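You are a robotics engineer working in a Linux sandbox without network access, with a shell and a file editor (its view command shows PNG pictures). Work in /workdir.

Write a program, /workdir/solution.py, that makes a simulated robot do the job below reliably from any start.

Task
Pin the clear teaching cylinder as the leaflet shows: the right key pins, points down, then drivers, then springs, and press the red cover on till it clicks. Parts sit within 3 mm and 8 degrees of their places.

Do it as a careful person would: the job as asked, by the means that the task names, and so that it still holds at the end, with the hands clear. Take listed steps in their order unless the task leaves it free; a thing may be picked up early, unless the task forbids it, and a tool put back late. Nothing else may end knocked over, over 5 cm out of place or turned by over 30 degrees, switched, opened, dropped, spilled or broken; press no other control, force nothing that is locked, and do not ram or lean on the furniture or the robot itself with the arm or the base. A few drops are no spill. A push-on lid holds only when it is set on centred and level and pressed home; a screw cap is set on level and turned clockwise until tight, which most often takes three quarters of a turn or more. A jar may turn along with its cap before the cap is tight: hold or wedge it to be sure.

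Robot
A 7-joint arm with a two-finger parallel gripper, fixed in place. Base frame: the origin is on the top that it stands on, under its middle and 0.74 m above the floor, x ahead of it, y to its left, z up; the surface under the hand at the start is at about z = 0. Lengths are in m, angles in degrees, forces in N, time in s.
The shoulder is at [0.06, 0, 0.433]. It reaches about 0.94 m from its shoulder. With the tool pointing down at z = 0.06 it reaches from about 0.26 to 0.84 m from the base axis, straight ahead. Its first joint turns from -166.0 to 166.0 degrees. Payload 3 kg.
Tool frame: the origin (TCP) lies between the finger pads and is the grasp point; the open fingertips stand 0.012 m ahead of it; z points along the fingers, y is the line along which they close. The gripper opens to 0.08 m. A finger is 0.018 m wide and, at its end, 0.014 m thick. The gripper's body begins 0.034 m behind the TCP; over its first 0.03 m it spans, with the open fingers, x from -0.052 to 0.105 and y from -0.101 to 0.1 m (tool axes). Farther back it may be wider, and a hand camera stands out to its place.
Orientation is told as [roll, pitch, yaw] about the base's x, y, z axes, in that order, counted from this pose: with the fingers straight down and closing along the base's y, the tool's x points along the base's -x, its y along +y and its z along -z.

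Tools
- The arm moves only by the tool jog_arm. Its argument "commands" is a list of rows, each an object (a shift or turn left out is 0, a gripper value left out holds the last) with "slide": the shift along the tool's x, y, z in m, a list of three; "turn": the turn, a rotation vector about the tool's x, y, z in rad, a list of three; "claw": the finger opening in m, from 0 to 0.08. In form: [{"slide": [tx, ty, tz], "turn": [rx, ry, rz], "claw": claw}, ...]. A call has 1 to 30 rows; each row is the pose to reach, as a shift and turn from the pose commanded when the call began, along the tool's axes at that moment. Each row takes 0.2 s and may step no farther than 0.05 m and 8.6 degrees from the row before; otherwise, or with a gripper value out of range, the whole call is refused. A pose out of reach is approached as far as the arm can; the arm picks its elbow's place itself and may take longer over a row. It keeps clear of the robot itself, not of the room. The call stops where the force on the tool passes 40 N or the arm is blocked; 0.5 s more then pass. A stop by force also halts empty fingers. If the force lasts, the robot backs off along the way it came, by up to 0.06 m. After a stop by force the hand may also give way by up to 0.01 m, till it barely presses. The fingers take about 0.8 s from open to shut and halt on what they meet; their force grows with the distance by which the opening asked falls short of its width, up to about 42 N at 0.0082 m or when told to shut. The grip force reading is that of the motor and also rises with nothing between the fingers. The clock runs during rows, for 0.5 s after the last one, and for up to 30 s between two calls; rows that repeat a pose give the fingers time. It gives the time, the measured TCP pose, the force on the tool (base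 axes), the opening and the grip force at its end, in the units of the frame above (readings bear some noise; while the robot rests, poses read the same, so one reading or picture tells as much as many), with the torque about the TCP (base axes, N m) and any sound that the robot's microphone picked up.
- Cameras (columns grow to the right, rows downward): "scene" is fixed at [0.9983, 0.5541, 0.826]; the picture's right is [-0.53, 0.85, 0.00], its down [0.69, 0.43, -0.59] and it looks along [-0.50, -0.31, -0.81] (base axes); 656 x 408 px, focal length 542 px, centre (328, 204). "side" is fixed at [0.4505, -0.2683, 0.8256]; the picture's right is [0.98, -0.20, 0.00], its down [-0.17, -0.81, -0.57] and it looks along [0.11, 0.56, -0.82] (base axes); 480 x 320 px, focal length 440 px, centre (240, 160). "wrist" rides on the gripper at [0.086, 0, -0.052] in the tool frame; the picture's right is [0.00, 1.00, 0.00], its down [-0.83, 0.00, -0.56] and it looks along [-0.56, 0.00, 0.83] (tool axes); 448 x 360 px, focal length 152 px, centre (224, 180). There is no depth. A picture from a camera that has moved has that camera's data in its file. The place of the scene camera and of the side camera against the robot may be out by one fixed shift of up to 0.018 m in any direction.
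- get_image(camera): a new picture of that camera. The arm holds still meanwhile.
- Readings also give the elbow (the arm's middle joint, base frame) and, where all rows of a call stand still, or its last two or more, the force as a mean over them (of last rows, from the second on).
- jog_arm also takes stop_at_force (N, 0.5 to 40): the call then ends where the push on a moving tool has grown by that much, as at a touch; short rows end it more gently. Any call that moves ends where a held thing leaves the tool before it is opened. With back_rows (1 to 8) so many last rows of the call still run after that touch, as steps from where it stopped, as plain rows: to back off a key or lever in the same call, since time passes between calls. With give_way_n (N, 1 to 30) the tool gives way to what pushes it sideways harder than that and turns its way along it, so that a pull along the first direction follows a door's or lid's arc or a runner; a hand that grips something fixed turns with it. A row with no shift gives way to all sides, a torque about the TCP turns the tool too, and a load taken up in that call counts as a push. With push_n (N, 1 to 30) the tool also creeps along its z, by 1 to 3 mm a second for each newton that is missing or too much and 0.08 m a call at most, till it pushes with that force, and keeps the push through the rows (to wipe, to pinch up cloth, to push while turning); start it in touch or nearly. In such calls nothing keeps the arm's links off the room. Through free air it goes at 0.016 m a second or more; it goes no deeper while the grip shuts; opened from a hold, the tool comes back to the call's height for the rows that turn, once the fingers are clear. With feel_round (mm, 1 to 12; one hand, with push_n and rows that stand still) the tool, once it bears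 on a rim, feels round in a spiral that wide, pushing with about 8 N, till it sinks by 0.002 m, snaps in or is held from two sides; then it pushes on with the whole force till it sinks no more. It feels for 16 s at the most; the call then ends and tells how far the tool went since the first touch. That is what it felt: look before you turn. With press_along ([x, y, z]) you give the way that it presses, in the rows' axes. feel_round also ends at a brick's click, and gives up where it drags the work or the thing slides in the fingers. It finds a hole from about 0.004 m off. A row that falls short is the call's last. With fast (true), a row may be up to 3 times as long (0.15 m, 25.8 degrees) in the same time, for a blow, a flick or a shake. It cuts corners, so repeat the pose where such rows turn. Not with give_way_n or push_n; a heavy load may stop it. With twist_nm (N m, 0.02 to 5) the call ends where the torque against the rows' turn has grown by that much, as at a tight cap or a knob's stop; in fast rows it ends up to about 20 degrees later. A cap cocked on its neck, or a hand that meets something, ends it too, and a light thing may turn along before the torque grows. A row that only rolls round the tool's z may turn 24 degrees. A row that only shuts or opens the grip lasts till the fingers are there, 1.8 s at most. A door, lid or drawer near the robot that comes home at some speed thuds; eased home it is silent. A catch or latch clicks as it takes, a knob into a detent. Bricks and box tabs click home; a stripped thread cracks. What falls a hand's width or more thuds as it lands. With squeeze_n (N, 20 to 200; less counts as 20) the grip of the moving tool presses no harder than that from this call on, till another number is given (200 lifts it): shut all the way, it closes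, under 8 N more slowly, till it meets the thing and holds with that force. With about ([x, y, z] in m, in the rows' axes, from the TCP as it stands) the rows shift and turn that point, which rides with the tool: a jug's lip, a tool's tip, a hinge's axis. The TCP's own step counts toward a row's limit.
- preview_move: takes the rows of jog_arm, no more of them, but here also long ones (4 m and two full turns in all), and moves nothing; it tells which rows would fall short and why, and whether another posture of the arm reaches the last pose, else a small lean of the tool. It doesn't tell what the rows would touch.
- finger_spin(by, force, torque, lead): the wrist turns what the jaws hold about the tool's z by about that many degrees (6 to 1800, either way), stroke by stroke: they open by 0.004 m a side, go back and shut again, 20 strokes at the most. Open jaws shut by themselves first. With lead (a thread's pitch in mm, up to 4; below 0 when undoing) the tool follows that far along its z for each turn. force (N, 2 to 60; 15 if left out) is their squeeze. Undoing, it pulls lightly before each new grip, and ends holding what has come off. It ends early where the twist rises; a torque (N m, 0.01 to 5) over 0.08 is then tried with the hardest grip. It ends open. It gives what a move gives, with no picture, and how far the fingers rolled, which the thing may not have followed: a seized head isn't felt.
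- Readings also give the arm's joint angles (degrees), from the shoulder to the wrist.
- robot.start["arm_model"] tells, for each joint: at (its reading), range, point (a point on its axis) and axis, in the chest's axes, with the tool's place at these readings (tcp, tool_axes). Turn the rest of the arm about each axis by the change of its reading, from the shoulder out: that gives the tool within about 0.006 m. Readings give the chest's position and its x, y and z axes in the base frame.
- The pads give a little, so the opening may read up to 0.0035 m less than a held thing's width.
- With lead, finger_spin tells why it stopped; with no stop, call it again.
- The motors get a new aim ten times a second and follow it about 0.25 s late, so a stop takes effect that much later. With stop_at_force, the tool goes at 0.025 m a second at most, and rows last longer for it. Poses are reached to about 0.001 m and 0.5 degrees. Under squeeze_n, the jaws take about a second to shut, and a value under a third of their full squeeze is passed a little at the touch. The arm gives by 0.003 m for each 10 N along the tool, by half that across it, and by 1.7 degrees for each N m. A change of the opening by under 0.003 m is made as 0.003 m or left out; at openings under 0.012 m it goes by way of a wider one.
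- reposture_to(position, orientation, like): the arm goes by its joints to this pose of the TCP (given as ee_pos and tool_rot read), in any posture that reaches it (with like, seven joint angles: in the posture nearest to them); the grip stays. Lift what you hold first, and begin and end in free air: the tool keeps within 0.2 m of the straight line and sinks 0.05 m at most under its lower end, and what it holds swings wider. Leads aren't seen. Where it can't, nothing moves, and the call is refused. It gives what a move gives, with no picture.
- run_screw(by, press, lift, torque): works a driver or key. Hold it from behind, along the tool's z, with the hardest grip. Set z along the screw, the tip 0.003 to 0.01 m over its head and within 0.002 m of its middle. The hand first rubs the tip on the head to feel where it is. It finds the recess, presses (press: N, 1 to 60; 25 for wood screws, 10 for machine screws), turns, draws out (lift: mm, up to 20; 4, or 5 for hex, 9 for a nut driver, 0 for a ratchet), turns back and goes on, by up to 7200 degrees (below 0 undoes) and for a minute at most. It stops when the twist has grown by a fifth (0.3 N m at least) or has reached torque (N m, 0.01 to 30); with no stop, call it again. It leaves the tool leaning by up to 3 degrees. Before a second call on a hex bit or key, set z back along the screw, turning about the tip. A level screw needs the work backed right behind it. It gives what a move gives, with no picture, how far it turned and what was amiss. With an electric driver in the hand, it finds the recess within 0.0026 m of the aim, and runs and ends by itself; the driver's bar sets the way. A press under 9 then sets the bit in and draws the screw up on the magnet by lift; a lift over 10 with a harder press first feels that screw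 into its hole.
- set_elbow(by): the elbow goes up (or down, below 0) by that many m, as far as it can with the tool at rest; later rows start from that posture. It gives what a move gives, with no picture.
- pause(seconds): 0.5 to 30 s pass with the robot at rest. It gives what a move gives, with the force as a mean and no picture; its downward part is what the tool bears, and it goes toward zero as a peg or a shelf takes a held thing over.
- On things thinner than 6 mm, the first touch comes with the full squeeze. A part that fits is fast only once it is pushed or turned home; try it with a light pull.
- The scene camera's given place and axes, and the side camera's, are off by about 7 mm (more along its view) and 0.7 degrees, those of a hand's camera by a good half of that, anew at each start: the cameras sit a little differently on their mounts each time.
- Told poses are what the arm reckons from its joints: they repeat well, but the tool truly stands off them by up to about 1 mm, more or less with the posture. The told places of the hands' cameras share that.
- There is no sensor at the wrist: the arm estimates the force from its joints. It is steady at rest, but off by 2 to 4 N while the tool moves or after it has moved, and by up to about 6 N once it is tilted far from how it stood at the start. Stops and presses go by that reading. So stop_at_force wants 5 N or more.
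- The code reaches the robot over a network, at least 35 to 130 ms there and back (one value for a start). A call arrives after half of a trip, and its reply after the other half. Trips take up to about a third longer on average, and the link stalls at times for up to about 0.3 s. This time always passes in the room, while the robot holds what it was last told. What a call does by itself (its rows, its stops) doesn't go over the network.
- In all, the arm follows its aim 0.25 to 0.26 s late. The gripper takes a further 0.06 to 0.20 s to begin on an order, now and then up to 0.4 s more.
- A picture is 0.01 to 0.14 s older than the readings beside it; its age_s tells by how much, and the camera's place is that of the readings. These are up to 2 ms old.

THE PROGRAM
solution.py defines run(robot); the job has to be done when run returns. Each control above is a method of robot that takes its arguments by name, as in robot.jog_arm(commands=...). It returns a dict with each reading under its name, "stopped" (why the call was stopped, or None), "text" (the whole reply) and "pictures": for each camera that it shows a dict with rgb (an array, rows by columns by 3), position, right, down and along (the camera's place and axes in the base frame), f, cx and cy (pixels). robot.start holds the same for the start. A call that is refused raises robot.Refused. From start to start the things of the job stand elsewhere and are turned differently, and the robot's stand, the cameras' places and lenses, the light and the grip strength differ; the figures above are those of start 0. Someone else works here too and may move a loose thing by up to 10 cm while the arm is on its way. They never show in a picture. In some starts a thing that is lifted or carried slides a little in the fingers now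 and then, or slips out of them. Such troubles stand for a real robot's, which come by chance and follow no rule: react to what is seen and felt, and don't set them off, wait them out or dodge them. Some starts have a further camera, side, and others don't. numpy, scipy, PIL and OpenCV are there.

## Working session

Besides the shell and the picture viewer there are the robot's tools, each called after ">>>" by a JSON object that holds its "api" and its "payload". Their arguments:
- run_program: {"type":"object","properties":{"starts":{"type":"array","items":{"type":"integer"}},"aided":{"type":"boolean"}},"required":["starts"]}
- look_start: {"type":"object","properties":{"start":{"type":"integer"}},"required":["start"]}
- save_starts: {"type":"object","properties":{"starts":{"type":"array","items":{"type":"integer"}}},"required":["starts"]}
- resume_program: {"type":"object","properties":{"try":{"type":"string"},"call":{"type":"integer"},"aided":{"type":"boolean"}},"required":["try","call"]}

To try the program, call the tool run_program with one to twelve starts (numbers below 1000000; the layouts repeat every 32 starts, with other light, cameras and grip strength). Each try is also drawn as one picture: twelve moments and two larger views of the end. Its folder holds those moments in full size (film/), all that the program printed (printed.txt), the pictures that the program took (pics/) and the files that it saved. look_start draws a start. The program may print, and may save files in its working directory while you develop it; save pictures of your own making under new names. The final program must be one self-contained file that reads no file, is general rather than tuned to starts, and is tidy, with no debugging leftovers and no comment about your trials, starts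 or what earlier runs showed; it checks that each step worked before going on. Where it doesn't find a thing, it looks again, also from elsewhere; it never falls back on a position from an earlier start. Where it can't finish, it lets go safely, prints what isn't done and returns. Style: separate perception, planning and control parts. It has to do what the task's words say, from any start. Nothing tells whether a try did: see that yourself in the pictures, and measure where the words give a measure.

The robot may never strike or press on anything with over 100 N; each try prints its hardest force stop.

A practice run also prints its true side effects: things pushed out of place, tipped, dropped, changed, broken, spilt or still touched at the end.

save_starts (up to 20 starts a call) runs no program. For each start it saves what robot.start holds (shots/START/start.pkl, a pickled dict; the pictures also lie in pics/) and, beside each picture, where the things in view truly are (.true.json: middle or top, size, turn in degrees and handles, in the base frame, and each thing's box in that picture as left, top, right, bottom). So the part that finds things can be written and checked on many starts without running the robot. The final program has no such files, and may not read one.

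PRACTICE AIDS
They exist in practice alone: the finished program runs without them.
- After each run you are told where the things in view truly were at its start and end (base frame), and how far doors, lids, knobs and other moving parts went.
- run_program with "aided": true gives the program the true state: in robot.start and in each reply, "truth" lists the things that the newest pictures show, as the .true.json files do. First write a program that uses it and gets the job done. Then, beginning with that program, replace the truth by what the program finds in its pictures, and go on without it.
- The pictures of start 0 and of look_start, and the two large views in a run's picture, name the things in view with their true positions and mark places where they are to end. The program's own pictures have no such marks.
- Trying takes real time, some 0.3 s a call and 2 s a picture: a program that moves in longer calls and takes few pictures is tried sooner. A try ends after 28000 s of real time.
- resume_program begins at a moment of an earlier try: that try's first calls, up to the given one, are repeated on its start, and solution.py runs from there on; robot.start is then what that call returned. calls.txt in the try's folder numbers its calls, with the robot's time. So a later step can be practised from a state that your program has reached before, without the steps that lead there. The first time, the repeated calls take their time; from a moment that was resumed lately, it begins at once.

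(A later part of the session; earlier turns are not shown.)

```bash
cd /workdir; cat src/f_parts* src/m_plan*
```

```text
# ---- Pins and springs -----------------------------------------------------------

LEANING = [np.cos(rise) * way + np.sin(rise) * UP for rise in np.radians([25, 50]) for way in CIRCLE[::2]]
YELLOW = 72         # a brass part with more yellowness is taken for the yellow key pin
SURE_SPRING = 0.47  # empty sockets and stains score less than that as springs


def hide_fixtures(view, bench):
    """Mask the cylinder, the leaflet and the cover, through and past which no part is seen."""
    cylinder = bench.cylinder
    view.hide(cylinder.at(grid((-0.063, 0.063), (-0.014, 0.014), (0.05, TOP_Z + 0.001))))
    for centre, disc, offset in (
            (BARREL_CENTRE, CIRCLE[::3, ::-1] * (BARREL_RADIUS + 0.003), [BARREL_LENGTH / 2, 0, 0]),
            (BOW_CENTRE, CIRCLE[::3, [0, 2, 1]] * (BOW_RADIUS + 0.004), [0, 0.005, 0])):
        view.hide(cylinder.at(centre + np.r_[disc + offset, disc - offset]))
    if bench.leaflet:
        view.hide(leaflet_corners(bench.leaflet, 0.01))
    if bench.cover:
        view.hide(bench.cover.at(COVER_CORNERS * [1.04, 1.15, 1.2]))
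    return view


def weighted_quantile(values, weights, share):
    order = np.argsort(values, 0)
    sums = np.cumsum(np.take_along_axis(weights, order, 0), 0)
    index = np.take_along_axis(order, (sums < share * sums[-1]).sum(0)[None], 0)
    return np.take_along_axis(values, index, 0)[0] * (sums[-1] > 0)


def search_spots(views, images, chart, heights, floor, count):
    """Places at which the images show a patch of a part's size from most sides."""
    scores = []
    for points in map(chart.points, heights):
        weights = np.array([view.sees(points) / ((points - view.origin) ** 2).sum(2) ** 2 for view in views])
        agreed = weighted_quantile(np.array([v.sample(i, points) for v, i in zip(views, images)]), weights, 0.35)
        scores.append(chart.mean_over(agreed, np.r_[0.002 * CIRCLE, 0.0045 * CIRCLE], 0.0)
                      - chart.mean_over(agreed, 0.016 * CIRCLE, 0.0))
    spots = chart.best_places(lambda yaw: np.max(scores, 0), [0.0], count, 0.014)
    return [place.at([0, 0, 0.012]) for score, place in spots if score > floor]


def nearest_views(views, point, count):
    seeing = [view for view in views if view.sees(point + 0.005 * np.r_[CIRCLE[::6], [UP]]).all()]
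    return sorted(seeing, key=lambda view: np.linalg.norm(view.origin - point))[:count]


def colour_at(views, points):
    """The hue in degrees and the saturation of the strongest colour at some points, glare left out."""
    tints = np.concatenate([view.sample(view.tint, points) for view in views])
    brightness = np.concatenate([view.sample(view.rgb, points).max(1) * view.sees(points) for view in views])
    weights = (tints ** 2).sum(1) * np.where(brightness < 240, brightness, brightness / 50)
    x, y = (weighted_quantile(column, weights, 0.5) for column in tints.T)
    return np.degrees(np.arctan2(y, x)), np.hypot(x, y)


def matches(view, image, part, shifts):
    """For each shift of a part, by how much an image is higher inside its outline than round it."""
    sunk = BOARD_Z - SOCKET_Z if part.stands and abs(part.foot[2] - SOCKET_Z) < 0.002 else 0.0
    local, normals = outline(view, part.solid, part.corners(sunk), 2.5)
    pixels = view.project(part.solid.at(local) + shifts[:, None])
    band = max(1.0, 0.0013 * view.scale(part.centre))
    depths = np.array([-2.6, -1.4, -0.6, 0.6, 1.4, 2.6])[:, None, None, None] * band
    values = read_pixels(image, pixels + depths * normals)
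    seen = read_pixels(view.free, pixels + 0.6 * band * normals) > 0.99
    return ((values[:3].mean(0) - values[3:].mean(0)) * seen).sum(1) / np.maximum(seen.sum(1), len(local) / 2)


class PartFitter:
    """Fits a part of one kind to some views."""

    def __init__(self, views, kind):
        self.views, self.images = views, [view.evidence(kind) for view in views]

    def best_shift(self, part, shifts, steepness=0):
        weights = np.array([view.scale(part.centre) * unit(view.origin - part.centre)[2] ** steepness
                            for view in self.views])
        scores = [matches(view, image, part, shifts) for view, image in zip(self.views, self.images)]
        scores = weights @ scores / weights.sum()
        return replace(part.moved(shifts[scores.argmax()]), score=float(scores.max()))

    def slide(self, parts, reach, step):
        """The best fit among the given parts, each shifted on its level; one that leans, in height too."""
        steps = np.arange(-reach, reach + step / 2, step)
        return max((self.best_shift(part, grid(steps, steps, [-step, 0.0, step] if part.leans else [0.0]))
                    for part in parts), key=lambda fit: fit.score)

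    def refine(self, part, reach):
        """The best fit near a part that is known to stand, to lie or to lean."""
        for step, swing in ((0.001, 8.0), (0.0004, 3.0), (0.00015, 1.5)):
            swings = [0.0] if part.stands else np.radians([-swing, 0.0, swing])
            turned = [part.swung(*angles) for angles in itertools.product(swings, [0.0] if part.lies else swings)]
            part = self.slide(turned, reach, step)
            reach = 1.5 * step
        return part

    def from_above(self, part):
        """A part's score in the steepest views: these tell its posture, for its sides mirror the table."""
        return self.best_shift(part, grid(*[(-0.001, 0, 0.001)] * 2, [0.0]), steepness=6).score

    def settle(self, kind, spot, bench, reach=0.008):
        """The best fit near a spot: standing, else lying, else leaning, any way round."""
        fits = []
        for axes in ([UP], CIRCLE[:12], LEANING):
            part = self.slide([bench.resting(Part(kind, spot, axis)) for axis in axes], reach, 0.002)
            fits.append(self.refine(part if axes is LEANING else bench.resting(part), 0.002))
        standing, lying, leaning = map(self.from_above, fits)
        if leaning > max(1.3 * standing, 1.1 * lying) and 0.25 < fits[2].axis[2] < 0.82:
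            return fits[2]
        return fits[1] if lying > 1.1 * standing else fits[0]


def point_first(views, part):
    """A lying key pin, turned so that its point is where the best side view shows it."""
    if part.kind not in KEY_PINS or not part.lies:
        return part
    view = max(views, key=lambda v: v.scale(part.centre) * unit(v.origin - part.centre)[2] ** 2)
    images, leeway = [100 * view.evidence(part.kind)], np.array([0.0007, 0.002, 0.002, 0.05, 0.01, 0.001])
    this, other = (np.minimum(fit_outline([view], ((images, 3, 1.0), (images, 1.5, 0.4)),
                                          way.solid, way.corners(), leeway)[1], 1.5).mean()
                   for way in (part, part.reversed()))
    return replace(part if this <= other else part.reversed(), is_doubtful=abs(this - other) < 0.08)


def colour_of(views, part):
    return colour_at(views, part.head - np.linspace(0.001, 0.012, 5)[:, None] * part.axis)


def nearest_kind(hue):
    return min(HUE, key=lambda kind: abs(wrap(HUE[kind] - hue, 360)))


def fit_pin(views, spot, bench):
    """The coloured pin or the driver at a spot; None if there is none."""
    kind = nearest_kind(colour_at(views, spot + np.linspace(-0.004, 0.026, 9)[:, None] * UP)[0])
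    for _ in range(2):
        part = PartFitter(views, kind).settle(kind, spot, bench)
        hue, saturation = colour_of(views, part)
        kind, spot = nearest_kind(hue), part.centre
        if kind == part.kind:
            break
    if part.score < 0.2 or saturation < 0.22:
        return None
    if kind == "red" and bench.cover and bench.cover.flat.covers(part.centre, COVER_SIZE + 0.03):
        part.score *= 0.4  # it may be a corner of the cover
    if kind in ("yellow", "driver"):  # alike in hue, but the key pin is brighter and longer
        fitter = PartFitter(views, kind)
        pin, driver = (fitter.refine(bench.resting(replace(part, kind=k)), 0.003) for k in ("yellow", "driver"))
        yellowness = hue + 50 * saturation + 100 * (pin.score / driver.score - 1)
        part = replace(pin if yellowness > YELLOW else driver, yellowness=yellowness)
    return replace(point_first(views, part), is_doubtful=False)


def fit_spring(views, spot, bench):
    part = PartFitter(views, "spring").settle("spring", spot, bench)
    if any(place.covers(part.centre, size) for place, size in bench.dark_boards) or part.leans:
        part.score *= 0.75  # printed figures and empty sockets look like these, too
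    return part if part.score > 0.22 and colour_of(views, part)[1] < 0.3 else None


def find_parts(views, bench, centre, half):
    """The pins and springs that some views show in a patch of the table."""
    chart, parts = Chart(centre, half, 0.002), []
    colours, wires = [np.linalg.norm(view.tint, axis=2) for view in views], [view.wire for view in views]
    for fit, spots in ((fit_pin, search_spots(views, colours, chart, (0.011, 0.021, 0.031), 0.06, 30)),
                       (fit_spring, search_spots(views, wires, chart, (0.011, 0.019), 0.12, 40))):
        for spot in spots:
            near = nearest_views(views, spot, 6)
            if len(near) >= min(2, len(views)) and not any(part.covers(spot) for part in parts):
                part = fit(near, spot, bench)
                if part and not any(other.covers(part.centre) for other in parts):
                    parts.append(part)
    return parts


def name_brass(parts, bench, has_yellow):
    """Make the labels agree with the count: five drivers and, while it is out, one yellow key pin."""
    def likeness(part):
        return part.yellowness - 100 * any(old.kind == "driver" and old.covers(part.centre) for old in bench.parts)

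    brass = sorted((part for part in parts if part.kind in ("yellow", "driver")), key=likeness, reverse=True)
    for part in brass:
        is_yellow = has_yellow and part is brass[0] and (len(brass) > 5 or likeness(part) > YELLOW)
        part.kind = "yellow" if is_yellow else "driver"
        if part.stands:
            part.centre = bench.resting(part).centre


def refit_part(views, part, bench):
    """A part's exact place from near views, the last of them the nearest; None if it isn't there."""
    fitter, nearest = PartFitter(views, part.kind), PartFitter(views[-1:], part.kind)
    fit = fitter.refine(part, 0.005)
    if len(views) > 1 and part.kind != "spring":  # a spring is too faint from above to tell its posture
        other = fitter.settle(part.kind, part.centre, bench)
        fit = other if part.leans or fitter.from_above(other) > 1.15 * fitter.from_above(fit) else fit
    near_fit = nearest.refine(fit, 0.003)
    if near_fit.score < (0.35 if part.kind == "spring" else 0.12):
        return None
    is_better = part.kind == "spring" or np.linalg.norm(near_fit.centre - fit.centre) > 0.0025
    return point_first(views, replace(near_fit if is_better else fit, score=max(part.score, near_fit.score)))


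def shows_in_chamber(view, kind, index, cylinder):
    """Whether a part is seen through the cylinder's clear wall.  A spring also hides its driver's top."""
    def evidence(kind, depths=(0.0,)):
        head, face = seated(kind, index, cylinder).head, np.r_[0.002 * CIRCLE[::4], 0.004 * CIRCLE[::2]]
        return np.mean([view.sample(view.evidence(kind), head - depth * UP + face) for depth in depths])

    if kind == "spring":
        return evidence("spring", (0.0, 0.005, 0.010, 0.015)) - evidence("driver") > 0.42
    return evidence(kind) > 0.32


# =============================================================================
# Planning
# =============================================================================

FINGERS_DOWN = np.diag([-1.0, 1.0, -1.0])
FINGER_REACH, FINGER_HALF_WIDTH, FINGER_THICKNESS = 0.012, 0.009, 0.014
CAMERA_PLACE = np.array([0.086, 0.0, -0.052])
CAMERA_AXES = turn("zy", np.radians([90, -34.2]))
FOREARM = np.array([(0, -0.02, 0.064), (0, 0.03, 0.064), (0, 0.08, 0.064),  # balls: back from the wrist, aside, radius
                    (0.07, 0.08, 0.06), (0.14, 0.06, 0.06), (0.21, 0.02, 0.07), (0.28, 0, 0.07), (0.36, 0, 0.11)])
STAND = (((-0.220, -0.145, 0.066), (0.149, 0.218, 0.103)),  # corners of the slab that the arm is bolted to,
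         ((-0.100, -0.100, 0.000), (0.100, 0.100, 0.066)),  # of its foot
         ((-0.200, 0.135, 0.103), (-0.115, 0.218, 0.900)),  # of the post on it
         ((-0.090, -0.080, 0.103), (0.135, 0.080, 0.330)))  # and of the arm's base
TRAVEL_Z = 0.18                            # a held part clears the cylinder with the TCP this high
APPROACH = 0.035                           # from so far above a grasp the camera takes its last look
SWINGS = np.radians([0, -45, 45, -90, 90, -135, 135, 180])
HANDY = 0.9                                # a grasp of the cover that costs less is near its middle and upright


@dataclass
class Pose:
    """A pose of the tool.  Pitch above zero raises the camera's side; yaw is not wrapped."""
    p: np.ndarray
    yaw: float
    pitch: float = 0.0
    roll: float = 0.0

    @property
    def axes(self):
        return turn("xyz", [self.roll, self.pitch, self.yaw]) @ FINGERS_DOWN

    def at(self, local):
        return np.asarray(local) @ self.axes.T + self.p

    def local(self, points):
        return (np.asarray(points) - self.p) @ self.axes

    def moved(self, shift):
        return replace(self, p=self.p + shift)

    def at_height(self, z):
        return replace(self, p=np.array([self.p[0], self.p[1], z]))

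    def is_like(self, other):
        return np.linalg.norm(self.p - other.p) < 0.02 and np.trace(self.axes.T @ other.axes) > 2.93

    def placing(self, local, point):
        """The pose with these axes that has a point of the tool at a given place."""
        return replace(self, p=point - self.axes @ local)

    def gripping(self, part, gap):
        """A part in the tool's frame, once the fingers have shut on its sides or on its ends."""
        across = np.array([0.0, 1.0, 0.0]) if gap > 2.6 * RADIUS else np.array([1.0, 0.0, 1.0])
        axis = unit((part.axis @ self.axes + 1e-9) * across)
        return replace(part, centre=self.local(part.centre) * [1, 0, 1], axis=axis)

    def carrying(self, solid):
        """Where a solid that is given in the tool's frame is."""
        return Solid(self.at(solid.centre), self.axes @ solid.axes)

    def relative(self, solid):
        return Solid(self.local(solid.centre), self.axes.T @ solid.axes)

    def towards(self, other, step, angle_step):
        """Evenly spaced poses from here (left out) to another pose."""
        start, end = (np.r_[q.p, q.yaw, q.pitch, q.roll] for q in (self, other))
        way = end - start
        count = int(max(np.linalg.norm(way[:3]) / step, np.linalg.norm(way[3:]) / angle_step)) + 1
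        return [Pose(x[:3], *x[3:]) for x in start + way * np.arange(1, count + 1)[:, None] / count]


class Kinematics:
    """The arm's joints, from the model that the robot gives."""

    def __init__(self, start):
        model, chest = start["arm_model"], np.array(start["chest axes"]).T
        origin = np.array(start["chest position"])
        self.zero, self.limits = np.radians(model["at"]), np.radians(model["range"])
        self.points = np.array(model["point"]) @ chest.T + origin
        self.axes = unit(np.array(model["axis"]) @ chest.T)
        self.tcp, self.tool = chest @ model["tcp"] + origin, chest @ np.array(model["tool_axes"]).T

    def bearing(self, point):
        """The direction of a point, seen from the first joint."""
        return np.arctan2(point[1] - self.points[0, 1], point[0] - self.points[0, 0])

    def unwound(self, pose):
        """The same pose, with its yaw counted so that the last joint lies within its range."""
        middle = self.bearing(pose.p) - self.limits[6].mean()
        return replace(pose, yaw=middle + wrap(pose.yaw - middle))

    def forward(self, joints):
        turns = Rotation.from_rotvec(self.axes * (joints - self.zero)[:, None]).as_matrix()
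        rotation, shift, points, axes = np.eye(3), np.zeros(3), [], []
        for point, axis, step in zip(self.points, self.axes, turns):
            points.append(rotation @ point + shift)
            axes.append(rotation @ axis)
            shift, rotation = shift + rotation @ (point - step @ point), rotation @ step
        return rotation @ self.tcp + shift, rotation @ self.tool, np.array(points), np.array(axes)

    def too_far(self, pose):
        """Whether the wrist can't get to a pose even with the arm stretched."""
        shoulder, elbow, wrist = self.points[[1, 3, 5]]
        near, far = (wrist - self.tcp) @ self.tool, pose.local(shoulder)
        needed = np.hypot(np.hypot(*far[:2]) - np.hypot(*near[:2]), far[2] - near[2])
        return needed > np.linalg.norm(elbow - shoulder) + np.linalg.norm(wrist - elbow)

    def solve(self, pose, spare=0.1, start=None):
        """Joint angles for a pose, with some turn to spare in the last; None if there are none.

        They are those of the plain posture, elbow up; or, from a start, those that a straight move ends with.
        """
        if self.too_far(pose):
            return None
        bearing, goal = self.bearing(pose.p), pose.axes
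        joints = np.array([bearing, 0.7, 0.0, 2.0, 0.0, 0.5, bearing - pose.yaw]) if start is None else start
        shares = np.array([1, 1, 0.4 if start is None else 1, 1, 1, 1, 1])
        low, high = self.limits[:, 0] + 0.05, self.limits[:, 1] - 0.05
        low[3], low[6], high[6] = np.radians(36), low[6] + spare, high[6] - spare
        for _ in range(40):
            joints = np.clip(joints, low, high)
            tcp, tool, points, axes = self.forward(joints)
            error = np.r_[pose.p - tcp, 0.3 * Rotation.from_matrix(goal @ tool.T).as_rotvec()]
            if np.linalg.norm(error) < 3e-4:
                return joints
            jacobian = np.r_[np.cross(axes, tcp - points).T, 0.3 * axes.T] * shares
            step = jacobian.T @ np.linalg.solve(jacobian @ jacobian.T + 1e-4 * np.eye(6), error)
            joints = joints + step * shares * min(1.0, 0.4 / np.abs(step).max())
        return None

    def links(self, joints):
        """Balls (centres, radii) that hold the wrist and the forearm."""
        _, _, points, axes = self.forward(joints)
        return points[4] + FOREARM[:, :2] @ [-axes[4], axes[5]], FOREARM[:, 2]


def box_surface(low, high, spacing):
    """Points on the faces of a box."""
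    counts = np.ceil((np.array(high) - low) / spacing).astype(int) + 1
    cells = np.indices(counts).reshape(3, -1).T
    cells = cells[((cells == 0) | (cells == counts - 1)).any(1)]
    return low + cells / (counts - 1) * (np.array(high) - low)


HAND_BODY = np.concatenate([box_surface(*box) for box in (
    ((-0.020, -0.102, -0.050), (0.020, 0.102, -0.034), 0.010),  # palm
    ((-0.032, -0.104, -0.125), (0.032, 0.104, -0.050), 0.018),
    ((-0.053, -0.017, -0.083), (-0.025, 0.017, -0.045), 0.010),  # block on its back
    ((0.070, -0.015, -0.084), (0.106, 0.015, -0.047), 0.010),   # camera
    ((0.030, -0.010, -0.095), (0.070, 0.010, -0.065), 0.015),
    ((-0.075, -0.075, -0.150), (0.050, 0.050, -0.105), 0.025),  # wrist
    ((-0.050, -0.050, -0.270), (0.050, 0.050, -0.150), 0.025))])
FINGER = np.concatenate([
    box_surface((-FINGER_HALF_WIDTH, 0, -0.009), (FINGER_HALF_WIDTH, FINGER_THICKNESS, FINGER_REACH), 0.004),
    box_surface((-0.010, 0.010, -0.019), (0.010, 0.021, -0.009), 0.006),
    box_surface((-0.011, 0.012, -0.034), (0.011, 0.027, -0.019), 0.008)])


def finger_points(gap):
    finger = FINGER + [0, gap / 2, 0]
    return np.r_[finger, finger * [1, -1, 1]]


SMALL_LOAD = finger_points(0.03)
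COVER_SURFACE = box_surface(-COVER_SIZE / 2, COVER_SIZE / 2, 0.011)


def cover_load(held):
    """Points, in the tool's frame, on the held cover and the fingers."""
    return np.r_[finger_points(COVER_SIZE[1]), held.at(COVER_SURFACE)]


class Obstacles:
    """Boxes, and round bars along a box's x axis, that the arm has to keep off."""

    def __init__(self):
        self.centres, self.axes, self.halves = np.zeros((0, 3)), np.zeros((0, 3, 3)), np.zeros((0, 3))
        self.is_round = np.zeros(0, bool)

    def add(self, centre, axes, size, is_round=False):
        self.centres, self.axes = np.r_[self.centres, [centre]], np.r_[self.axes, [axes]]
        self.halves, self.is_round = np.r_[self.halves, [np.array(size) / 2]], np.r_[self.is_round, is_round]

    def add_bar(self, centre, axes, length, radius):
        self.add(centre, axes, [length, 2 * radius, 2 * radius], is_round=True)

    def add_block(self, place, size, height):
        self.add(place.at([0, 0, height / 2]), place.axes, [size[0], size[1], height])

    def distances(self, points, which=slice(None)):
        """For each point, how far off the nearest obstacle is (below zero inside one)."""
        local, bars = np.abs((points - self.centres[which, None]) @ self.axes[which]), self.is_round[which]
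        local[bars, :, 1], local[bars, :, 2] = np.hypot(local[bars, :, 1], local[bars, :, 2]), 0.0
        local -= self.halves[which, None]
        distance = np.linalg.norm(np.maximum(local, 0), axis=2) + np.minimum(local.max(2), 0)
        return distance.min(0, initial=1.0)

    def clearance(self, points, enough=0.025):
        """The least distance of the points from the obstacles, if it is under `enough`."""
        low, high = points.min(0), points.max(0)
        extents = (np.abs(self.axes) @ self.halves[..., None])[..., 0]
        near = (np.abs(self.centres - (low + high) / 2) < extents + (high - low) / 2 + enough).all(1)
        return min(self.distances(points, near).min(), enough)
```

```bash
cd /workdir; cat src/n_plan*
```

```text
def obstacles_on(bench, without=None):
    """All that the arm may meet, but for the one thing that it goes for."""
    boxes, cylinder = Obstacles(), bench.cylinder
    boxes.add([0.5, 0, -0.1], np.eye(3), [4, 4, 0.2])
    for low, high in np.array(STAND):
        boxes.add((low + high) / 2, np.eye(3), high - low)
    boxes.add_block(cylinder, OUTLINE + 0.002, TOP_Z)
    boxes.add_bar(cylinder.at(BARREL_CENTRE), cylinder.axes, BARREL_LENGTH, BARREL_RADIUS)
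    boxes.add_bar(cylinder.at(BOW_CENTRE), turn("z", cylinder.yaw + np.pi / 2), 0.010, BOW_RADIUS + 0.001)
    for place, size in bench.boards:
        boxes.add_block(place, size, BOARD_Z)
    back = cylinder.local(leaflet_corners(bench.leaflet))[:, 1].max() + 0.03 if bench.leaflet else 0.38
    boxes.add(cylinder.at([0, back + 0.5, 0]), cylinder.axes, [4, 1, 4])  # the wall behind the leaflet
    if bench.leaflet:
        axes = bench.leaflet.axes @ turn("x", -LEAFLET_LEAN)
        middle = leaflet_corners(bench.leaflet).mean(0) + 0.06 * axes[:, 1]
        boxes.add(middle, axes, [LEAFLET_SIZE[0] + 0.01, 0.124, LEAFLET_SIZE[1] + 0.01])
    if bench.cover and bench.cover is not without:
        boxes.add(bench.cover.centre, bench.cover.axes, COVER_SIZE + [0.002, 0.002, 0])
    for part in bench.parts:
        if part is not without:
            boxes.add_bar(part.centre, part.axes[:, ::-1], part.length, RADIUS)
    return boxes


def tips_below(pitch):
    """How far the fingers' lowest corner lies under the TCP."""
    return FINGER_REACH * np.cos(pitch) + FINGER_HALF_WIDTH * abs(np.sin(pitch))


def quarter_turned(pitch):
    return pitch - np.sign(pitch) * np.pi / 2


def lowest_corner(pose):
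    return np.array([-np.sign(pose.pitch) * FINGER_HALF_WIDTH, 0.0, FINGER_REACH])


@dataclass
class Option:
    """A pose to work in, with the fingers' opening on the way there."""
    pose: Pose
    gap: float
    cost: float
    part: Part = None
    is_pinch: bool = False  # good for moving the part, not for putting it in

    def following(self, part):
        """The same grasp for the part as it is seen now, a little off the place planned for."""
        before, after = (np.arctan2(p.axis[1], p.axis[0]) for p in (self.part, part))
        swing = wrap(after - before, np.pi) if part.lies else 0.0
        place = part.centre + turn("z", swing) @ (self.pose.p - self.part.centre)
        return replace(self, pose=replace(self.pose, p=place, yaw=self.pose.yaw + swing), part=part)


class Planner:
    """Chooses poses and ways that the arm can reach without touching anything."""

    def __init__(self, kinematics, bench, without=None):
        self.kinematics, self.bench = kinematics, bench
        self.obstacles = obstacles_on(bench, without)

    def body_room(self, pose):
        return self.obstacles.clearance(pose.at(HAND_BODY))

    def finger_room(self, pose, gap):
        return self.obstacles.clearance(pose.at(finger_points(gap)))

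    def has_room(self, joints):
        """Whether there is such a posture, with the forearm clear."""
        if joints is None:
            return False
        centres, radii = self.kinematics.links(joints)
        return bool((self.obstacles.distances(centres) > radii).all())

    def reaches(self, pose, spare=0.1):
        return self.has_room(self.kinematics.solve(pose, spare))

    def twist(self, pose):
        """How far the arm twists on its way down to a pose; endless if it can't get there."""
        top = pose.at_height(max(TRAVEL_Z, pose.p[2]))
        plain = joints = self.kinematics.solve(top)
        for below in top.towards(pose, 0.02, 1.0):
            joints = self.kinematics.solve(below, start=joints) if self.has_room(joints) else None
        return np.linalg.norm((joints - plain)[::2]) if self.has_room(joints) else np.inf

    def is_free(self, pose):
        return self.body_room(pose) > 0.015 and self.finger_room(pose, 0.08) > 0.02 and self.reaches(pose)

    def in_sight(self, pose, part):
        """Whether nothing stands between the camera and a part, just before it is taken."""
        camera = pose.moved(APPROACH * UP).at(CAMERA_PLACE)
        ray = part.centre + np.linspace(0.15, 1, 12)[:, None] * (camera - part.centre)
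        return self.obstacles.distances(ray).min() > 0.006

    def viewpoint(self, point, yaw, height):
        """A free pose with the camera straight above a point, near a yaw and a height; or None."""
        choices = sorted(itertools.product((0, 0.03, 0.06, 0.10), np.radians(np.arange(-150, 181, 30))),
                         key=lambda choice: 15 * choice[0] + abs(choice[1]))
        poses = (self.kinematics.unwound(Pose(UP, yaw + swing).placing(CAMERA_PLACE, point).at_height(height + rise))
                 for rise, swing in choices)
        return next((pose for pose in poses if self.is_free(pose)), None)

    def drawbacks(self, option):
        """What adds to an option's cost, in turn: failed attempts, tight room, a hidden part, a twisted arm."""
        pose = option.pose
        failures = sum(map(pose.is_like, self.bench.failed_poses))
        yield 3.0 * failures if failures < 2 else np.inf
        way_up = pose.towards(pose.at_height(max(TRAVEL_Z, pose.p[2])), 0.03, 1.0)
        fingers = self.finger_room(pose, option.gap)
        yield 3 * max(0.0, 1 - fingers / 0.0028) ** 2 if fingers > 0.0008 else np.inf
        body = self.body_room(pose)
        if body > 0.002:
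            body = min(body, *map(self.body_room, way_up))
        yield 4 * max(0.0, 1 - body / 0.018) ** 2 if body > 0.002 else np.inf
        yield 0.0 if all(self.finger_room(above, option.gap) > 0.0008 for above in way_up) else np.inf
        yield 0.0 if option.part is None or self.in_sight(pose, option.part) else 2.0
        twist = self.twist(pose)
        yield 4 * max(0.0, twist - 0.25) ** 2 if twist < 0.8 else np.inf

    def cheapest(self, options, count=1):
        """The best of the options that are in reach from above."""
        rated = []
        for option in sorted(options, key=lambda o: o.cost):
            limit = rated[-1].cost if len(rated) == count else np.inf
            if option.cost >= limit:
                break
            for cost in itertools.accumulate(self.drawbacks(option), initial=option.cost):
                if cost >= limit:
                    break
            else:
                rated = sorted(rated + [replace(option, cost=cost)], key=lambda o: o.cost)[:count]
        return rated

    def option(self, pose, gap, cost, part=None):
        """A pose as an option, dearer where the last joint is far from the middle of its range."""
        pose = self.kinematics.unwound(pose)
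        wound = (self.kinematics.bearing(pose.p) - pose.yaw + 0.5) / np.pi
        return Option(pose, gap, cost + 0.2 * wound ** 2, part)

    def best(self, options):
        return next(iter(self.cheapest(options)), None)

    def standing_grasps(self, part):
        """Ways to take an upright part by its upper end."""
        lowest = max(part.head[2] - 0.014, part.foot[2] + 0.0095)
        options = []
        for yaw, pitch, gap, rise in itertools.product(
                np.radians(np.arange(0, 360, 7.5)), np.radians([0, -7, 7, -15, 15, -25, 25, 35, 45, 52]),
                (0.028, 0.021), (0.0, 0.004)):
            pose = Pose(part.centre, yaw, pitch).placing([0, 0, 0.004], part.centre)
            options.append(self.option(pose.at_height(lowest + rise + tips_below(pitch)), gap,
                                       2.5 * abs(pitch) + 100 * (0.028 - gap) + 100 * rise, part))
        return options

    def lying_grasps(self, part):
        """Ways to take a lying part at a slant, so that a quarter turn of the hand stands it up."""
        ends = [part] if part.kind in KEY_PINS else [part, part.reversed()]
        options = []
        for end, pitch, gap, stick_out in itertools.product(
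                ends, np.radians([45, 37, 30, 22, -15, -22, -28]), (0.028, 0.021), (0.007, 0.005)):
            toward_head = np.arctan2(end.axis[1], end.axis[0])
            upright = quarter_turned(pitch)
            stick_out += (end.length - LENGTH["driver"]) / 2
            point = end.foot + (tips_below(upright) + stick_out) * end.axis
            height = part.centre[2] - RADIUS + 0.002 + tips_below(pitch)
            pose = Pose(point, toward_head + (0.0 if pitch > 0 else np.pi), pitch).at_height(height)
            options.append(self.option(pose, gap, abs(upright) + 100 * (0.028 - gap) - 50 * stick_out, end))
        return options

    def grasp(self, part, index):
        """The best way to take a part from which it can go into a chamber; None if there is none."""
        options = self.cheapest(self.standing_grasps(part), 3) if part.stands else self.cheapest(self.lying_grasps(part), 12)
        for option in options:
            mouth = self.over_chamber(index, option.pose.gripping(option.part, 2 * RADIUS), option.pose)
            if mouth and self.route(option.pose, mouth):
                return option
        return None

    def pinch(self, part):
        """The best way to get hold of a part at all, from any side; None if there is none."""
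        options, top = [], part.centre[2] + part.half_height
        point = part.centre + (part.length / 2 - RADIUS) * part.axis[2] * part.axis
        for yaw, pitch in itertools.product(np.radians(np.arange(0, 360, 7.5)),
                                            np.radians([0, -8, 8, -16, 16, -24, 24, -33, 33, 39, 43, 47, 52])):
            pose = Pose(UP, np.arctan2(part.axis[1], part.axis[0]) + yaw, pitch)
            pose = pose.placing([-FINGER_HALF_WIDTH * np.sin(2 * pitch), 0, FINGER_REACH], point)
            skew = np.arcsin(min(abs(part.axis @ pose.axes[:, 1]), 1.0))  # it turns square as the fingers shut
            width = 2 * RADIUS * np.cos(skew) + part.length * np.sin(skew)
            for offset, play, depth in itertools.product((0, -0.005, 0.005), (0.016, 0.010, 0.005), (0.012, 0.010, 0.008)):
                cost = abs(pitch) + 2 * np.sin(2 * skew) + 40 * width + 150 * abs(offset) - 100 * play - 400 * depth
                shifted = pose.moved(offset * heading(pose.yaw)).at_height(top - depth + tips_below(pitch))
                options.append(self.option(shifted, width + play, cost, part))
        best = self.best(options)
        return best and replace(best, is_pinch=True)

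    def open_spots(self, near, radius):
        """Points over the table with the most room round them, the better the nearer to a pose."""
        spots = self.bench.cylinder.at(grid(np.arange(-0.3, 0.31, 0.03), np.arange(-0.18, 0.07, 0.03), [0.04]))
        room = np.min([self.obstacles.distances(spots + side) for side in radius * CIRCLE[::3]], 0)
        return spots[np.argsort(0.02 * np.linalg.norm(spots - near.p, axis=1) - room)]

    def lay_down(self, held, near):
        """The pose that lays a held part down in the open, and the part as it will lie; or None."""
        pitch = min(np.radians(np.arange(-30, 51, 5)),
                    key=lambda pitch: abs(Pose(UP, 0.0, pitch).axes[2] @ held.axis) + 0.3 * abs(pitch))
        points = np.r_[held.solid.at(held.corners()), finger_points(0.05)]
        cost, plan = np.inf, None
        for spot, swing in itertools.product(self.open_spots(near, 0.035)[:20], SWINGS):
            pose = self.kinematics.unwound(Pose(UP, near.yaw + swing, pitch).placing(held.centre, spot))
            pose = pose.moved((0.0005 - pose.at(points)[:, 2].min()) * UP)
            if self.body_room(pose) > 0.003 and self.reaches(pose) and self.route(near, pose):
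                axis = unit(pose.axes @ held.axis * [1, 1, 0])
                part = replace(held, centre=np.r_[spot[:2], RADIUS], axis=axis, is_doubtful=False)
                grasp = self.grasp(part, 2)
                if (grasp.cost if grasp else 99) < cost:
                    cost, plan = grasp.cost if grasp else 99, (pose, part)
                if cost < 0.8:
                    break
        return plan

    def cover_grasp(self, cover):
        """How to take the lying cover by its long sides; None if there is no way."""
        options, width, top = [], extent(cover, cover.flat.axes[:, 1]), extent(cover, UP) / 2
        for side, along, pitch, play in itertools.product(
                (0, np.pi), (0, -0.012, 0.012, -0.035, 0.035), np.radians([0, -10, 10, -20, 20, 30]), (0.015, 0.007)):
            point = cover.at([along, 0, 0])
            pose = Pose(UP, cover.flat.yaw + side, pitch).placing([0, 0, 0.008], point)
            cost = 40 * abs(along) + 2 * abs(pitch) + 3 * pitch ** 2 + 40 * (0.015 - play)
            options.append(self.option(pose.at_height(point[2] + top - 0.012 + tips_below(pitch)), width + play, cost))
        return self.best(options)

    def turning_grasps(self, cover):
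        """Ways to take the cover by an end, at a slant, for a quarter turn of the hand.

        That turn stands a lying cover on its end, and lays a standing one face up.
        """
        stands, options = stands_on_end(cover), []
        top, ends = (cover.axes[:, 2], [UP]) if stands else (UP, [cover.axes[:, 0], -cover.axes[:, 0]])
        for end, slant in itertools.product(ends, np.radians([45, 37, 30, -22, -28])):
            point = cover.centre + (COVER_SIZE[0] / 2 - 0.016) * end
            point += (extent(cover, top) / 2 - 0.014 + tips_below(slant)) * top
            lean, pitch = (top, quarter_turned(slant)) if stands else (end, slant)
            pose = Pose(point, np.arctan2(lean[1], lean[0]) + np.pi * (pitch < 0), pitch)
            options.append(self.option(pose, extent(cover, pose.axes[:, 1]) + 0.015, abs(slant - np.pi / 4) / 2))
        return options

    def cover_places(self, cover, grasp, pitch):
        """Places to set the cover down with the hand at that pitch, the best for the next grasp first."""
        held = grasp.pose.relative(cover)
        turned, options, rated = settled(replace(grasp.pose, pitch=pitch).carrying(held)), [], []
        for spot, swing in itertools.product(self.open_spots(grasp.pose, 0.05)[:40], SWINGS):
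            place = Solid(np.r_[spot[:2], turned.centre[2]], turn("z", swing) @ turned.axes)
            footprint = place.at(COVER_SURFACE) * [1, 1, 0]
            if (self.obstacles.clearance(np.r_[footprint + 0.015 * UP, footprint + 0.08 * UP]) > 0.012
                    and self.bench.cylinder.local(footprint)[:, 1].min() > TABLE_EDGE_Y + 0.04):
                pose = self.bringing(held, place)
                cost = 0.1 * abs(pose.yaw - grasp.pose.yaw) + 0.5 * np.linalg.norm(pose.p - grasp.pose.p)
                options.append(self.option(pose, grasp.gap, cost))
        for option in self.cheapest(options, 40):
            place = option.pose.carrying(held)
            after = self.cover_grasp(place) if is_face_up(place) else self.best(self.turning_grasps(place))
            if after:
                rated.append(replace(option, cost=option.cost + 2 * after.cost))
        return (option.pose.carrying(held) for option in sorted(rated, key=lambda option: option.cost)
                if self.route(grasp.pose, option.pose, cover_load(held)))

    def cover_turn(self, cover):
        """A grasp, and the place where a quarter turn of the hand sets the cover down; or None."""
        is_level = np.abs(cover.axes[2]).max() > 0.995
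        return next(((grasp, place) for grasp in self.cheapest(self.turning_grasps(cover) if is_level else [], 4)
                     for place in self.cover_places(cover, grasp, quarter_turned(grasp.pose.pitch))), None)

    def cover_shift(self, cover):
        """A grasp of the lying cover, and a place where it can be turned; or None."""
        grasp = None if stands_on_end(cover) else self.cover_grasp(cover)
        places = itertools.islice(self.cover_places(cover, grasp, grasp.pose.pitch), 8) if grasp else []
        return next(((grasp, place) for place in places if self.cover_turn(place)), None)

    def cover_touches(self, cover):
        """Poses with a corner of the shut fingers on the cover's top."""
        outward, options = self.kinematics.bearing(cover.centre), []
        middle = cover.at([0, 0, COVER_SIZE[2] / 2]) - 0.008 * heading(outward)
        for swing, along, lean, way in itertools.product(
                np.radians([0, -25, 25, -50, 50]), (0, -0.02, 0.02), np.radians([10, 16, 20, 24, 28, 35]), (-1, 1)):
            pose = Pose(UP, outward + swing + np.pi * (way > 0), way * lean)
            options.append(self.option(pose.placing(lowest_corner(pose), middle + along * cover.axes[:, 0]),
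                                       0.0, 30 * abs(along) + abs(swing) + lean))
        return [option.pose for option in self.cheapest(options, 6)]

    def cover_drag(self, cover, grasp):
        """The first and the last pose of a stroke after which the cover has a better grasp; or None."""
        if grasp and grasp.cost < HANDY:
            return None
        to_beat, cover = grasp.cost - 0.3 if grasp else np.inf, Solid(cover.centre, cover.flat.axes)
        outward, touches = self.kinematics.bearing(cover.centre), self.cover_touches(cover)
        top = cover.at(box_surface([-1, -1, 0] * COVER_SIZE / 2, COVER_SIZE / 2, 0.006))
        stroke = None
        for length, swing in itertools.product((0.045, 0.07, 0.025), np.radians([0, -30, 30, -60, 60, -90, 90])):
            shift = -length * heading(outward + swing)
            if any(self.obstacles.clearance(top + share * shift) < 0.005 for share in (0.4, 0.8, 1.2)):
                continue
            for touch, share in itertools.product(touches, (0.1, 0.5, 1.0)):
                corner = lowest_corner(touch)
                end = replace(touch, pitch=share * touch.pitch).placing(corner, touch.at(corner) + shift)
                if all(self.body_room(pose) > 0.004 and self.reaches(pose) for pose in touch.towards(end, 0.025, 1.0)):
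                    after = self.cover_grasp(cover.moved(0.8 * shift))
                    cost = after.cost if after else 20 - length * np.cos(swing)
                    if cost < to_beat:
                        to_beat, stroke = cost, (touch, end)
                    break
            if to_beat < HANDY and stroke:
                break
        return stroke

    def bringing(self, held, place):
        """The pose that has a held solid (in the tool's frame) at a place."""
        roll, pitch, yaw = Rotation.from_matrix(place.axes @ held.axes.T @ FINGERS_DOWN).as_euler("xyz")
        return self.kinematics.unwound(Pose(UP, yaw, pitch, roll).placing(held.centre, place.centre))

    def over_top(self, held, near):
        """The pose that has the held cover seated on the cylinder; or None."""
        cylinder = self.bench.cylinder
        poses = [self.bringing(held, Solid(cylinder.at([0, 0, COVER_SEAT_Z]), place.axes))
                 for place in (cylinder, cylinder.reversed())]
        return min(filter(self.reaches, poses), key=lambda pose: abs(pose.yaw - near.yaw), default=None)

    def fingertips_at(self, point):
        """The upright pose with the fingertips at a point, closing across the row of chambers."""
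        poses = (Pose(point + FINGER_REACH * UP, self.bench.cylinder.yaw + side) for side in (0, np.pi))
        return min((self.option(pose, 0.0, 0.0) for pose in poses), key=lambda option: option.cost).pose

    def over_chamber(self, index, held, near):
        """The pose that stands a held part (in the tool's frame) upright on a chamber's mouth."""
        cylinder, options = self.bench.cylinder, []
        pitch = np.arctan2(held.axis[0], -held.axis[2])
        for side, swing in itertools.product((-1, 1), np.radians([0, -20, 20, -40, 40, -60, 60])):
            pose = Pose(UP, cylinder.yaw + side * np.pi / 2 + swing, pitch)
            option = self.option(pose.placing(held.foot, cylinder.at(chamber(index))), 0.024, abs(swing))
            options.append(replace(option, cost=option.cost + 0.1 * abs(option.pose.yaw - near.yaw)))
        best = self.best(options)
        return best and best.pose

    def route(self, start, goal, load=SMALL_LOAD):
        """Poses to pass in free air, from above one pose to above another; None if no way is found."""
        start, goal = (pose.at_height(max(TRAVEL_Z, pose.p[2])) for pose in (start, goal))
        halfway = Pose((start.p + goal.p) / 2, (start.yaw + goal.yaw) / 2, (start.pitch + goal.pitch) / 2)
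        detours = [[], [halfway.moved(0.05 * heading(self.kinematics.bearing(halfway.p)))]]
        for height in (0.23, 0.30):
            up, down = start.at_height(max(height, start.p[2])), goal.at_height(max(height, goal.p[2]))
            central = replace(halfway, p=self.bench.cylinder.at([0, -0.04, height]))
            detours += [[up, down], [central], [replace(start, p=central.p), replace(goal, p=central.p)]]
        for detour in detours:
            stops = [start] + detour + [goal]
            way = [pose for a, b in zip(stops, stops[1:]) for pose in a.towards(b, 0.03, np.radians(15))]
            if all(self.obstacles.clearance(pose.at(np.r_[HAND_BODY, load])) > 0.008 and self.reaches(pose, -0.1)
                   for pose in way[:-1]):
                return stops
        return None
```

```bash
cd /workdir; cat src/p_arm*; sed -n 1,230p src/q_job.py
```

```text
# =============================================================================
# Control
# =============================================================================

class Arm:
    """Moves the tool by absolute poses and takes pictures."""

    def __init__(self, robot):
        self.robot, self.reading = robot, robot.start
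        self.kinematics = Kinematics(robot.start)
        self.mount = np.zeros(6)
        self.has_clicked = False

    @property
    def pose(self):
        roll, pitch, yaw = np.radians(self.reading["tool_rot"])
        return self.kinematics.unwound(Pose(np.array(self.reading["ee_pos"]), yaw, pitch, roll))

    @property
    def gap(self):
        return self.reading["finger_gap"]

    def follow(self, poses, claw=None, **options):
        """Go through poses, one in each row.  False if the arm was stopped."""
        start = self.pose
        rows = [{"slide": start.local(pose.p).tolist(),
                 "turn": Rotation.from_matrix(start.axes.T @ pose.axes).as_rotvec().tolist(),
                 **({} if claw is None else {"claw": claw})} for pose in poses]
        self.reading = self.robot.jog_arm(commands=rows, **options)
        self.has_clicked |= bool(re.search(r"heard:.*(snap|click)", self.reading["text"]))
        return not self.reading["stopped"]

    def move(self, *goals, step=0.04, **options):
        """Go from pose to pose in straight lines.  False if the arm didn't get there."""
        poses = [self.pose]
        for goal in goals:
            poses += poses[-1].towards(goal, step, np.radians(7.5)) + [goal]
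        del poses[0]
        while poses:
            turned = np.cumsum([0] + [abs(b.yaw - a.yaw) + abs(b.pitch - a.pitch) for a, b in zip(poses, poses[1:30])])
            count = np.searchsorted(turned, np.radians(100))
            if not self.follow(poses[:count], **options) or np.linalg.norm(self.pose.p - poses[count - 1].p) > 0.006:
                return False
            del poses[:count]
            if poses:
                self.straighten()
        return True

    @property
    def joints(self):
        return np.radians(self.reading["joint angles"])

    def turn_joints(self, joints):
        """Go to a posture in a few steps.  False if the robot found no way."""
        count = int(np.abs(joints - self.joints).max() / np.radians(30)) + 1
        try:
            for like in np.linspace(self.joints, joints, count + 1)[1:]:
                tcp, tool, _, _ = self.kinematics.forward(like)
                angles = Rotation.from_matrix(tool @ FINGERS_DOWN).as_euler("xyz", degrees=True)
                self.reading = self.robot.reposture_to(position=tcp.tolist(), orientation=angles.tolist(),
                                                       like=np.degrees(like).tolist())
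        except self.robot.Refused:
            return False
        return True

    def straighten(self):
        """Straight moves twist the arm bit by bit; in free air, this takes it back to its plain posture."""
        plain = self.kinematics.solve(self.pose, 0.0)
        if plain is None or self.pose.p[2] < TRAVEL_Z - 0.03:
            return False
        return np.abs(plain - self.joints).max() < np.radians(12) or self.turn_joints(plain)

    def untangle(self):
        """Straighten the arm; as long as the post is in the way of that, swing the arm toward the front."""
        for _ in range(6):
            swing = -np.sign(self.kinematics.bearing(self.pose.p)) * np.radians(10)
            if self.straighten() or not self.turn_joints(self.joints + swing * np.eye(7)[0]):
                return

    def lower(self, goal, force=5, step=0.0015):
        """Go straight down to a pose, gently.  False if the tool met something before."""
        return self.move(goal.at_height(self.pose.p[2] - 0.0005), goal, step=step, stop_at_force=force)

    def bear_down(self, poses, push, **options):
        """Go through poses while pushing straight down."""
        return self.follow(poses, push_n=push, press_along=(self.pose.axes.T @ -UP).tolist(), **options)

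    def feel_round(self, width, push):
        self.bear_down([self.pose] * 3, push, feel_round=width)

    def grip(self, claw, **options):
        self.follow([self.pose], claw, **options)

    def shoot(self):
        """A picture from the hand, with the pose and the opening that go with it."""
        return self.robot.get_image(camera="wrist")["pictures"]["wrist"], self.pose, self.gap

    def look(self):
        return hand_view(*self.shoot(), self.mount)

    def look_from_room(self):
        """New views from the fixed cameras."""
        cameras = [name for name in ("scene", "side") if name in self.robot.start["pictures"]]
        return [View(self.robot.get_image(camera=name)["pictures"][name]) for name in cameras]


class GaveUp(Exception):
    """The job can't go on; the text says why."""


class Job:
    """The steps of the leaflet, each checked and, if need be, tried again."""

    def __init__(self, robot):
        self.arm = Arm(robot)
        self.bench = None
        self.steps = [(kind, n % 5) for n, kind in enumerate(KEY_PINS + ("driver",) * 5 + ("spring",) * 5)]
        self.surveys = 0
        self.taken_from = None  # the grasp of what is in the fingers
        self.load = SMALL_LOAD  # points on the fingers and on what they hold
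        self.home = None        # where the part of the present step was first taken from

    def planner(self, without=None):
        return Planner(self.arm.kinematics, self.bench, without)

    def rise(self):
        return self.arm.move(self.arm.pose.at_height(max(TRAVEL_Z, self.arm.pose.p[2])))

    def travel(self, goal, claw=None):
        """Go up, across and down to a pose.  False if the arm didn't get there."""
        way = self.planner().route(self.arm.pose, goal, self.load)
        if way is None or (self.arm.pose.p[2] < TRAVEL_Z - 0.005 and not self.rise()):
            return False
        self.arm.straighten()
        if not self.arm.move(*way[1:], claw=claw):
            return False
        self.arm.straighten()
        return goal.p[2] > TRAVEL_Z - 0.001 or self.arm.move(goal)

    def hover(self, pose, gap):
        """Go to just above a grasp.  If that fails, the grasp is avoided from now on."""
        if self.travel(pose.moved(APPROACH * UP), claw=gap):
            return True
        self.bench.failed_poses.append(pose)
        return False

    # ---- Finding things ----

    def find_cylinder(self):
        """Find the cylinder from the room, then calibrate the hand camera on it."""
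        arm = self.arm
        arm.move(arm.pose.at_height(max(0.31, arm.pose.p[2])))
        room = [View(arm.robot.start["pictures"]["scene"])]
        for _ in range(3):
            arm.untangle()
            places = [found for view in room for found in search_cylinder(view, view.on_level(view.centre, 0.05), 0.4, 2)]
            for _, place in sorted(places, key=lambda found: -found[0])[:2]:
                shots = self.circle_cylinder(place, room)
                if shots:
                    return shots
            arm.move(arm.kinematics.unwound(Pose(0.35 * heading(arm.kinematics.bearing(arm.pose.p)) + 0.45 * UP, arm.pose.yaw)))
            room = arm.look_from_room()
        raise GaveUp("the cylinder was not found")

    def circle_cylinder(self, place, room):
        """Pictures of the cylinder from four sides; None if it isn't at that place."""
        arm, bearing = self.arm, self.arm.kinematics.bearing(place.at([0, 0, 0]))
        if not arm.move(arm.kinematics.unwound(Pose(place.at([0, 0, 0.30]), bearing))):
            return None
        overview = arm.shoot()
        score, place = search_cylinder(hand_view(*overview, arm.mount), [place.x, place.y], 0.12)[0]
        if score < 0.15:
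            return None
        shots = []
        for swing in np.radians([-90, 0, 90, 180]):
            arm.move(arm.kinematics.unwound(Pose(place.at([0, 0, 0.20]), bearing + swing)))
            arm.straighten()
            shots.append(arm.shoot())
        fit = calibrate(shots, place)
        if fit is None:
            arm.move(arm.pose.at_height(0.31))
            return None
        arm.mount, place = fit
        views = [hand_view(*shot, arm.mount) for shot in shots + [overview]]
        self.bench = Bench(place, find_leaflet(views + room[:1], [place.x, place.y]))
        return shots

    def tour(self):
        """Pictures from points all round the cylinder; each tour takes other points."""
        cylinder, kinematics, shots = self.bench.cylinder, self.arm.kinematics, []
        spread, twist = ((1.0, 0.0), (1.4, 0.5), (0.75, -1.0), (1.2, -0.5))[self.surveys % 4]
        self.surveys += 1
        for angle in np.radians(np.arange(0, 360, 45)) + twist:
            point = cylinder.at([0.22 * spread * np.cos(angle), 0.13 * spread * np.sin(angle) - 0.045, 0])
            bearing = kinematics.bearing(point)
            pose = self.planner().viewpoint(point - 0.03 * heading(bearing + twist), bearing + twist, 0.20)
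            if pose and self.travel(pose, claw=0.08):
                shots.append(self.arm.shoot())
        return shots

    def survey(self, shots):
        """Bring the bench up to date from pictures taken all over it."""
        bench = self.bench
        centre, bench.cover = [bench.cylinder.x, bench.cylinder.y], None
        views = [hide_fixtures(hand_view(*shot, self.arm.mount), bench) for shot in shots]
        if not views:
            raise GaveUp("the arm can't get to where it sees the table")
        trays, strips = find_holders(views, bench.cylinder)
        bench.trays, bench.strips = max(trays, bench.trays, key=len), max(strips, bench.strips, key=len)
        cover = search_cover(views, centre, 0.48, COVER_SIZE[2] / 2)
        bench.cover = cover and (fit_on_table(nearest_views(views, cover.centre, 3), cover) or cover)
        parts = find_parts([hide_fixtures(view, bench) for view in views], bench, centre, 0.46)
        name_brass(parts, bench, self.wanted("yellow") > 0)
        springs = sorted((part for part in parts if part.kind == "spring"), key=lambda part: -part.score)
        count = max(self.wanted("spring"), sum(spring.score > SURE_SPRING for spring in springs))
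        bench.parts = [part for part in parts if part.kind != "spring"] + springs[:count]
        bench.guesses = springs[count:count + 10]

    def prepare(self):
        shots = self.find_cylinder() + self.tour()
        self.arm.mount, self.bench.cylinder = calibrate(shots, self.bench.cylinder) or (self.arm.mount, self.bench.cylinder)
        self.survey(shots)

    def check_cylinder(self, view):
        """Bring the cylinder's place up to date from a view of its top."""
        cylinder = self.bench.cylinder
        if (view.origin - cylinder.at([0, 0, TOP_Z]))[2] < 0.05:
            return
        fit = fit_cylinder(view, cylinder, 0.008)
        if fit is None:
            fit = fit_cylinder(view, search_cylinder(view, [cylinder.x, cylinder.y], 0.12)[0][1], 0.004)
        if fit:
            self.bench.cylinder = min((fit[0], fit[0].reversed()), key=lambda p: abs(wrap(p.yaw - cylinder.yaw)))

    # ---- Pins and springs ----

    def wanted(self, kind):
        """How many parts of a kind are still to go in."""
        return sum(step[0] == kind for step in self.steps)

    def candidates(self, kind):
        """The listed parts of a kind, the likeliest first, and no more than are wanted."""
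        parts = sorted((part for part in self.bench.parts if part.kind == kind), key=lambda part: -part.score)
        return parts[:self.wanted(kind)]

    def is_ready(self, part):
        """Whether a part can go in as it is.  A key pin that fell may stand on its flat end."""
        if part.stands:
            return part.kind not in KEY_PINS or self.home is None or np.linalg.norm(part.centre - self.home) < 0.004
        return part.lies and not part.is_doubtful

    def choose(self, kind, index):
        """The grasp of a part of that kind, and the part as it is listed; None if there is none."""
        guesses = self.bench.guesses if kind == "spring" else []
        for parts in [self.candidates(kind)] + [[guess] for guess in guesses]:
            grasps = ((self.planner(part).grasp(part, index), part) for part in parts if self.is_ready(part))
            pinches = ((self.planner(part).pinch(part), part) for part in parts)
            for option, part in itertools.chain(grasps, pinches):
                if option:
                    return option, part
        return None

    def approach(self, option, listed):
        """Look at a part from above and from near its grasp.  The grasp made exact, or None."""
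        planner, part, views = self.planner(listed), option.part, []
        above = planner.viewpoint(part.centre, option.pose.yaw, 0.16)
        if above and self.travel(above, claw=option.gap):
            views.append(self.arm.look())
        if not self.hover(option.pose, option.gap):
            return None
        if planner.in_sight(option.pose, part) or not views:
            views.append(self.arm.look())
        seen = refit_part(views, part, self.bench)
        self.bench.forget(listed)
        if seen is None:
            return None
        exact = option.following(seen)
        is_as_planned = abs(seen.axis @ part.axis) > 0.95 if option.is_pinch else (
            seen.axis @ part.axis > 0.98 and self.is_ready(seen))
        if (not is_as_planned or np.linalg.norm(seen.centre - part.centre) > 0.004
                or planner.finger_room(exact.pose, exact.gap) < 0.0):
            self.bench.parts.append(seen)
            return None
        return exact

    def holds(self, width):
        return -0.0035 < self.arm.gap - width < 0.0015

    def lift(self):
        """Draw what is held out of its place, and up.  False if it was lost."""
        return self.arm.move(self.arm.pose.moved(0.015 * UP), self.arm.pose.at_height(TRAVEL_Z))

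    def release(self, gap):
        self.arm.grip(gap)
        self.taken_from, self.load = None, SMALL_LOAD
        self.rise()

    def take(self, option):
        """Shut the fingers on a part.  The part in the tool's frame, or None."""
        arm = self.arm
        self.taken_from = option
        if not arm.lower(option.pose, force=8, step=0.004) and arm.pose.p[2] > option.pose.p[2] + 0.002:
            self.bench.failed_poses.append(option.pose)
            return None
        arm.grip(0.0, squeeze_n=25 if option.part.stands else 35)
        if not (arm.gap > RADIUS if option.is_pinch else self.holds(2 * RADIUS)):
            return None
        if self.home is None:
            self.home = option.part.centre
        return arm.pose.gripping(option.part, arm.gap)

    def lay_down(self, held):
        """Lay a held part on the open table, where it can be seen and taken well."""
        plan = self.planner().lay_down(held, self.arm.pose)
        if plan and self.travel(plan[0].moved(APPROACH * UP)):
            self.arm.lower(plan[0], force=6, step=0.003)
            self.release(self.arm.gap + 0.008)
            self.bench.parts.append(plan[1])
            return True
        return False

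    def fetch(self, kind, index):
        """Lift a part so that it can go into a chamber.  The part in the tool's frame, or None."""
        for _ in range(16):
            choice = self.choose(kind, index)
            if choice is None:
                return None
            option = self.approach(*choice)
            if option is None:
                continue
            held = self.take(option)
            if held is None and self.arm.gap < RADIUS:  # nothing was there
                self.let_go()
            elif held is None or not self.lift():
                return None
            elif not option.is_pinch:
```

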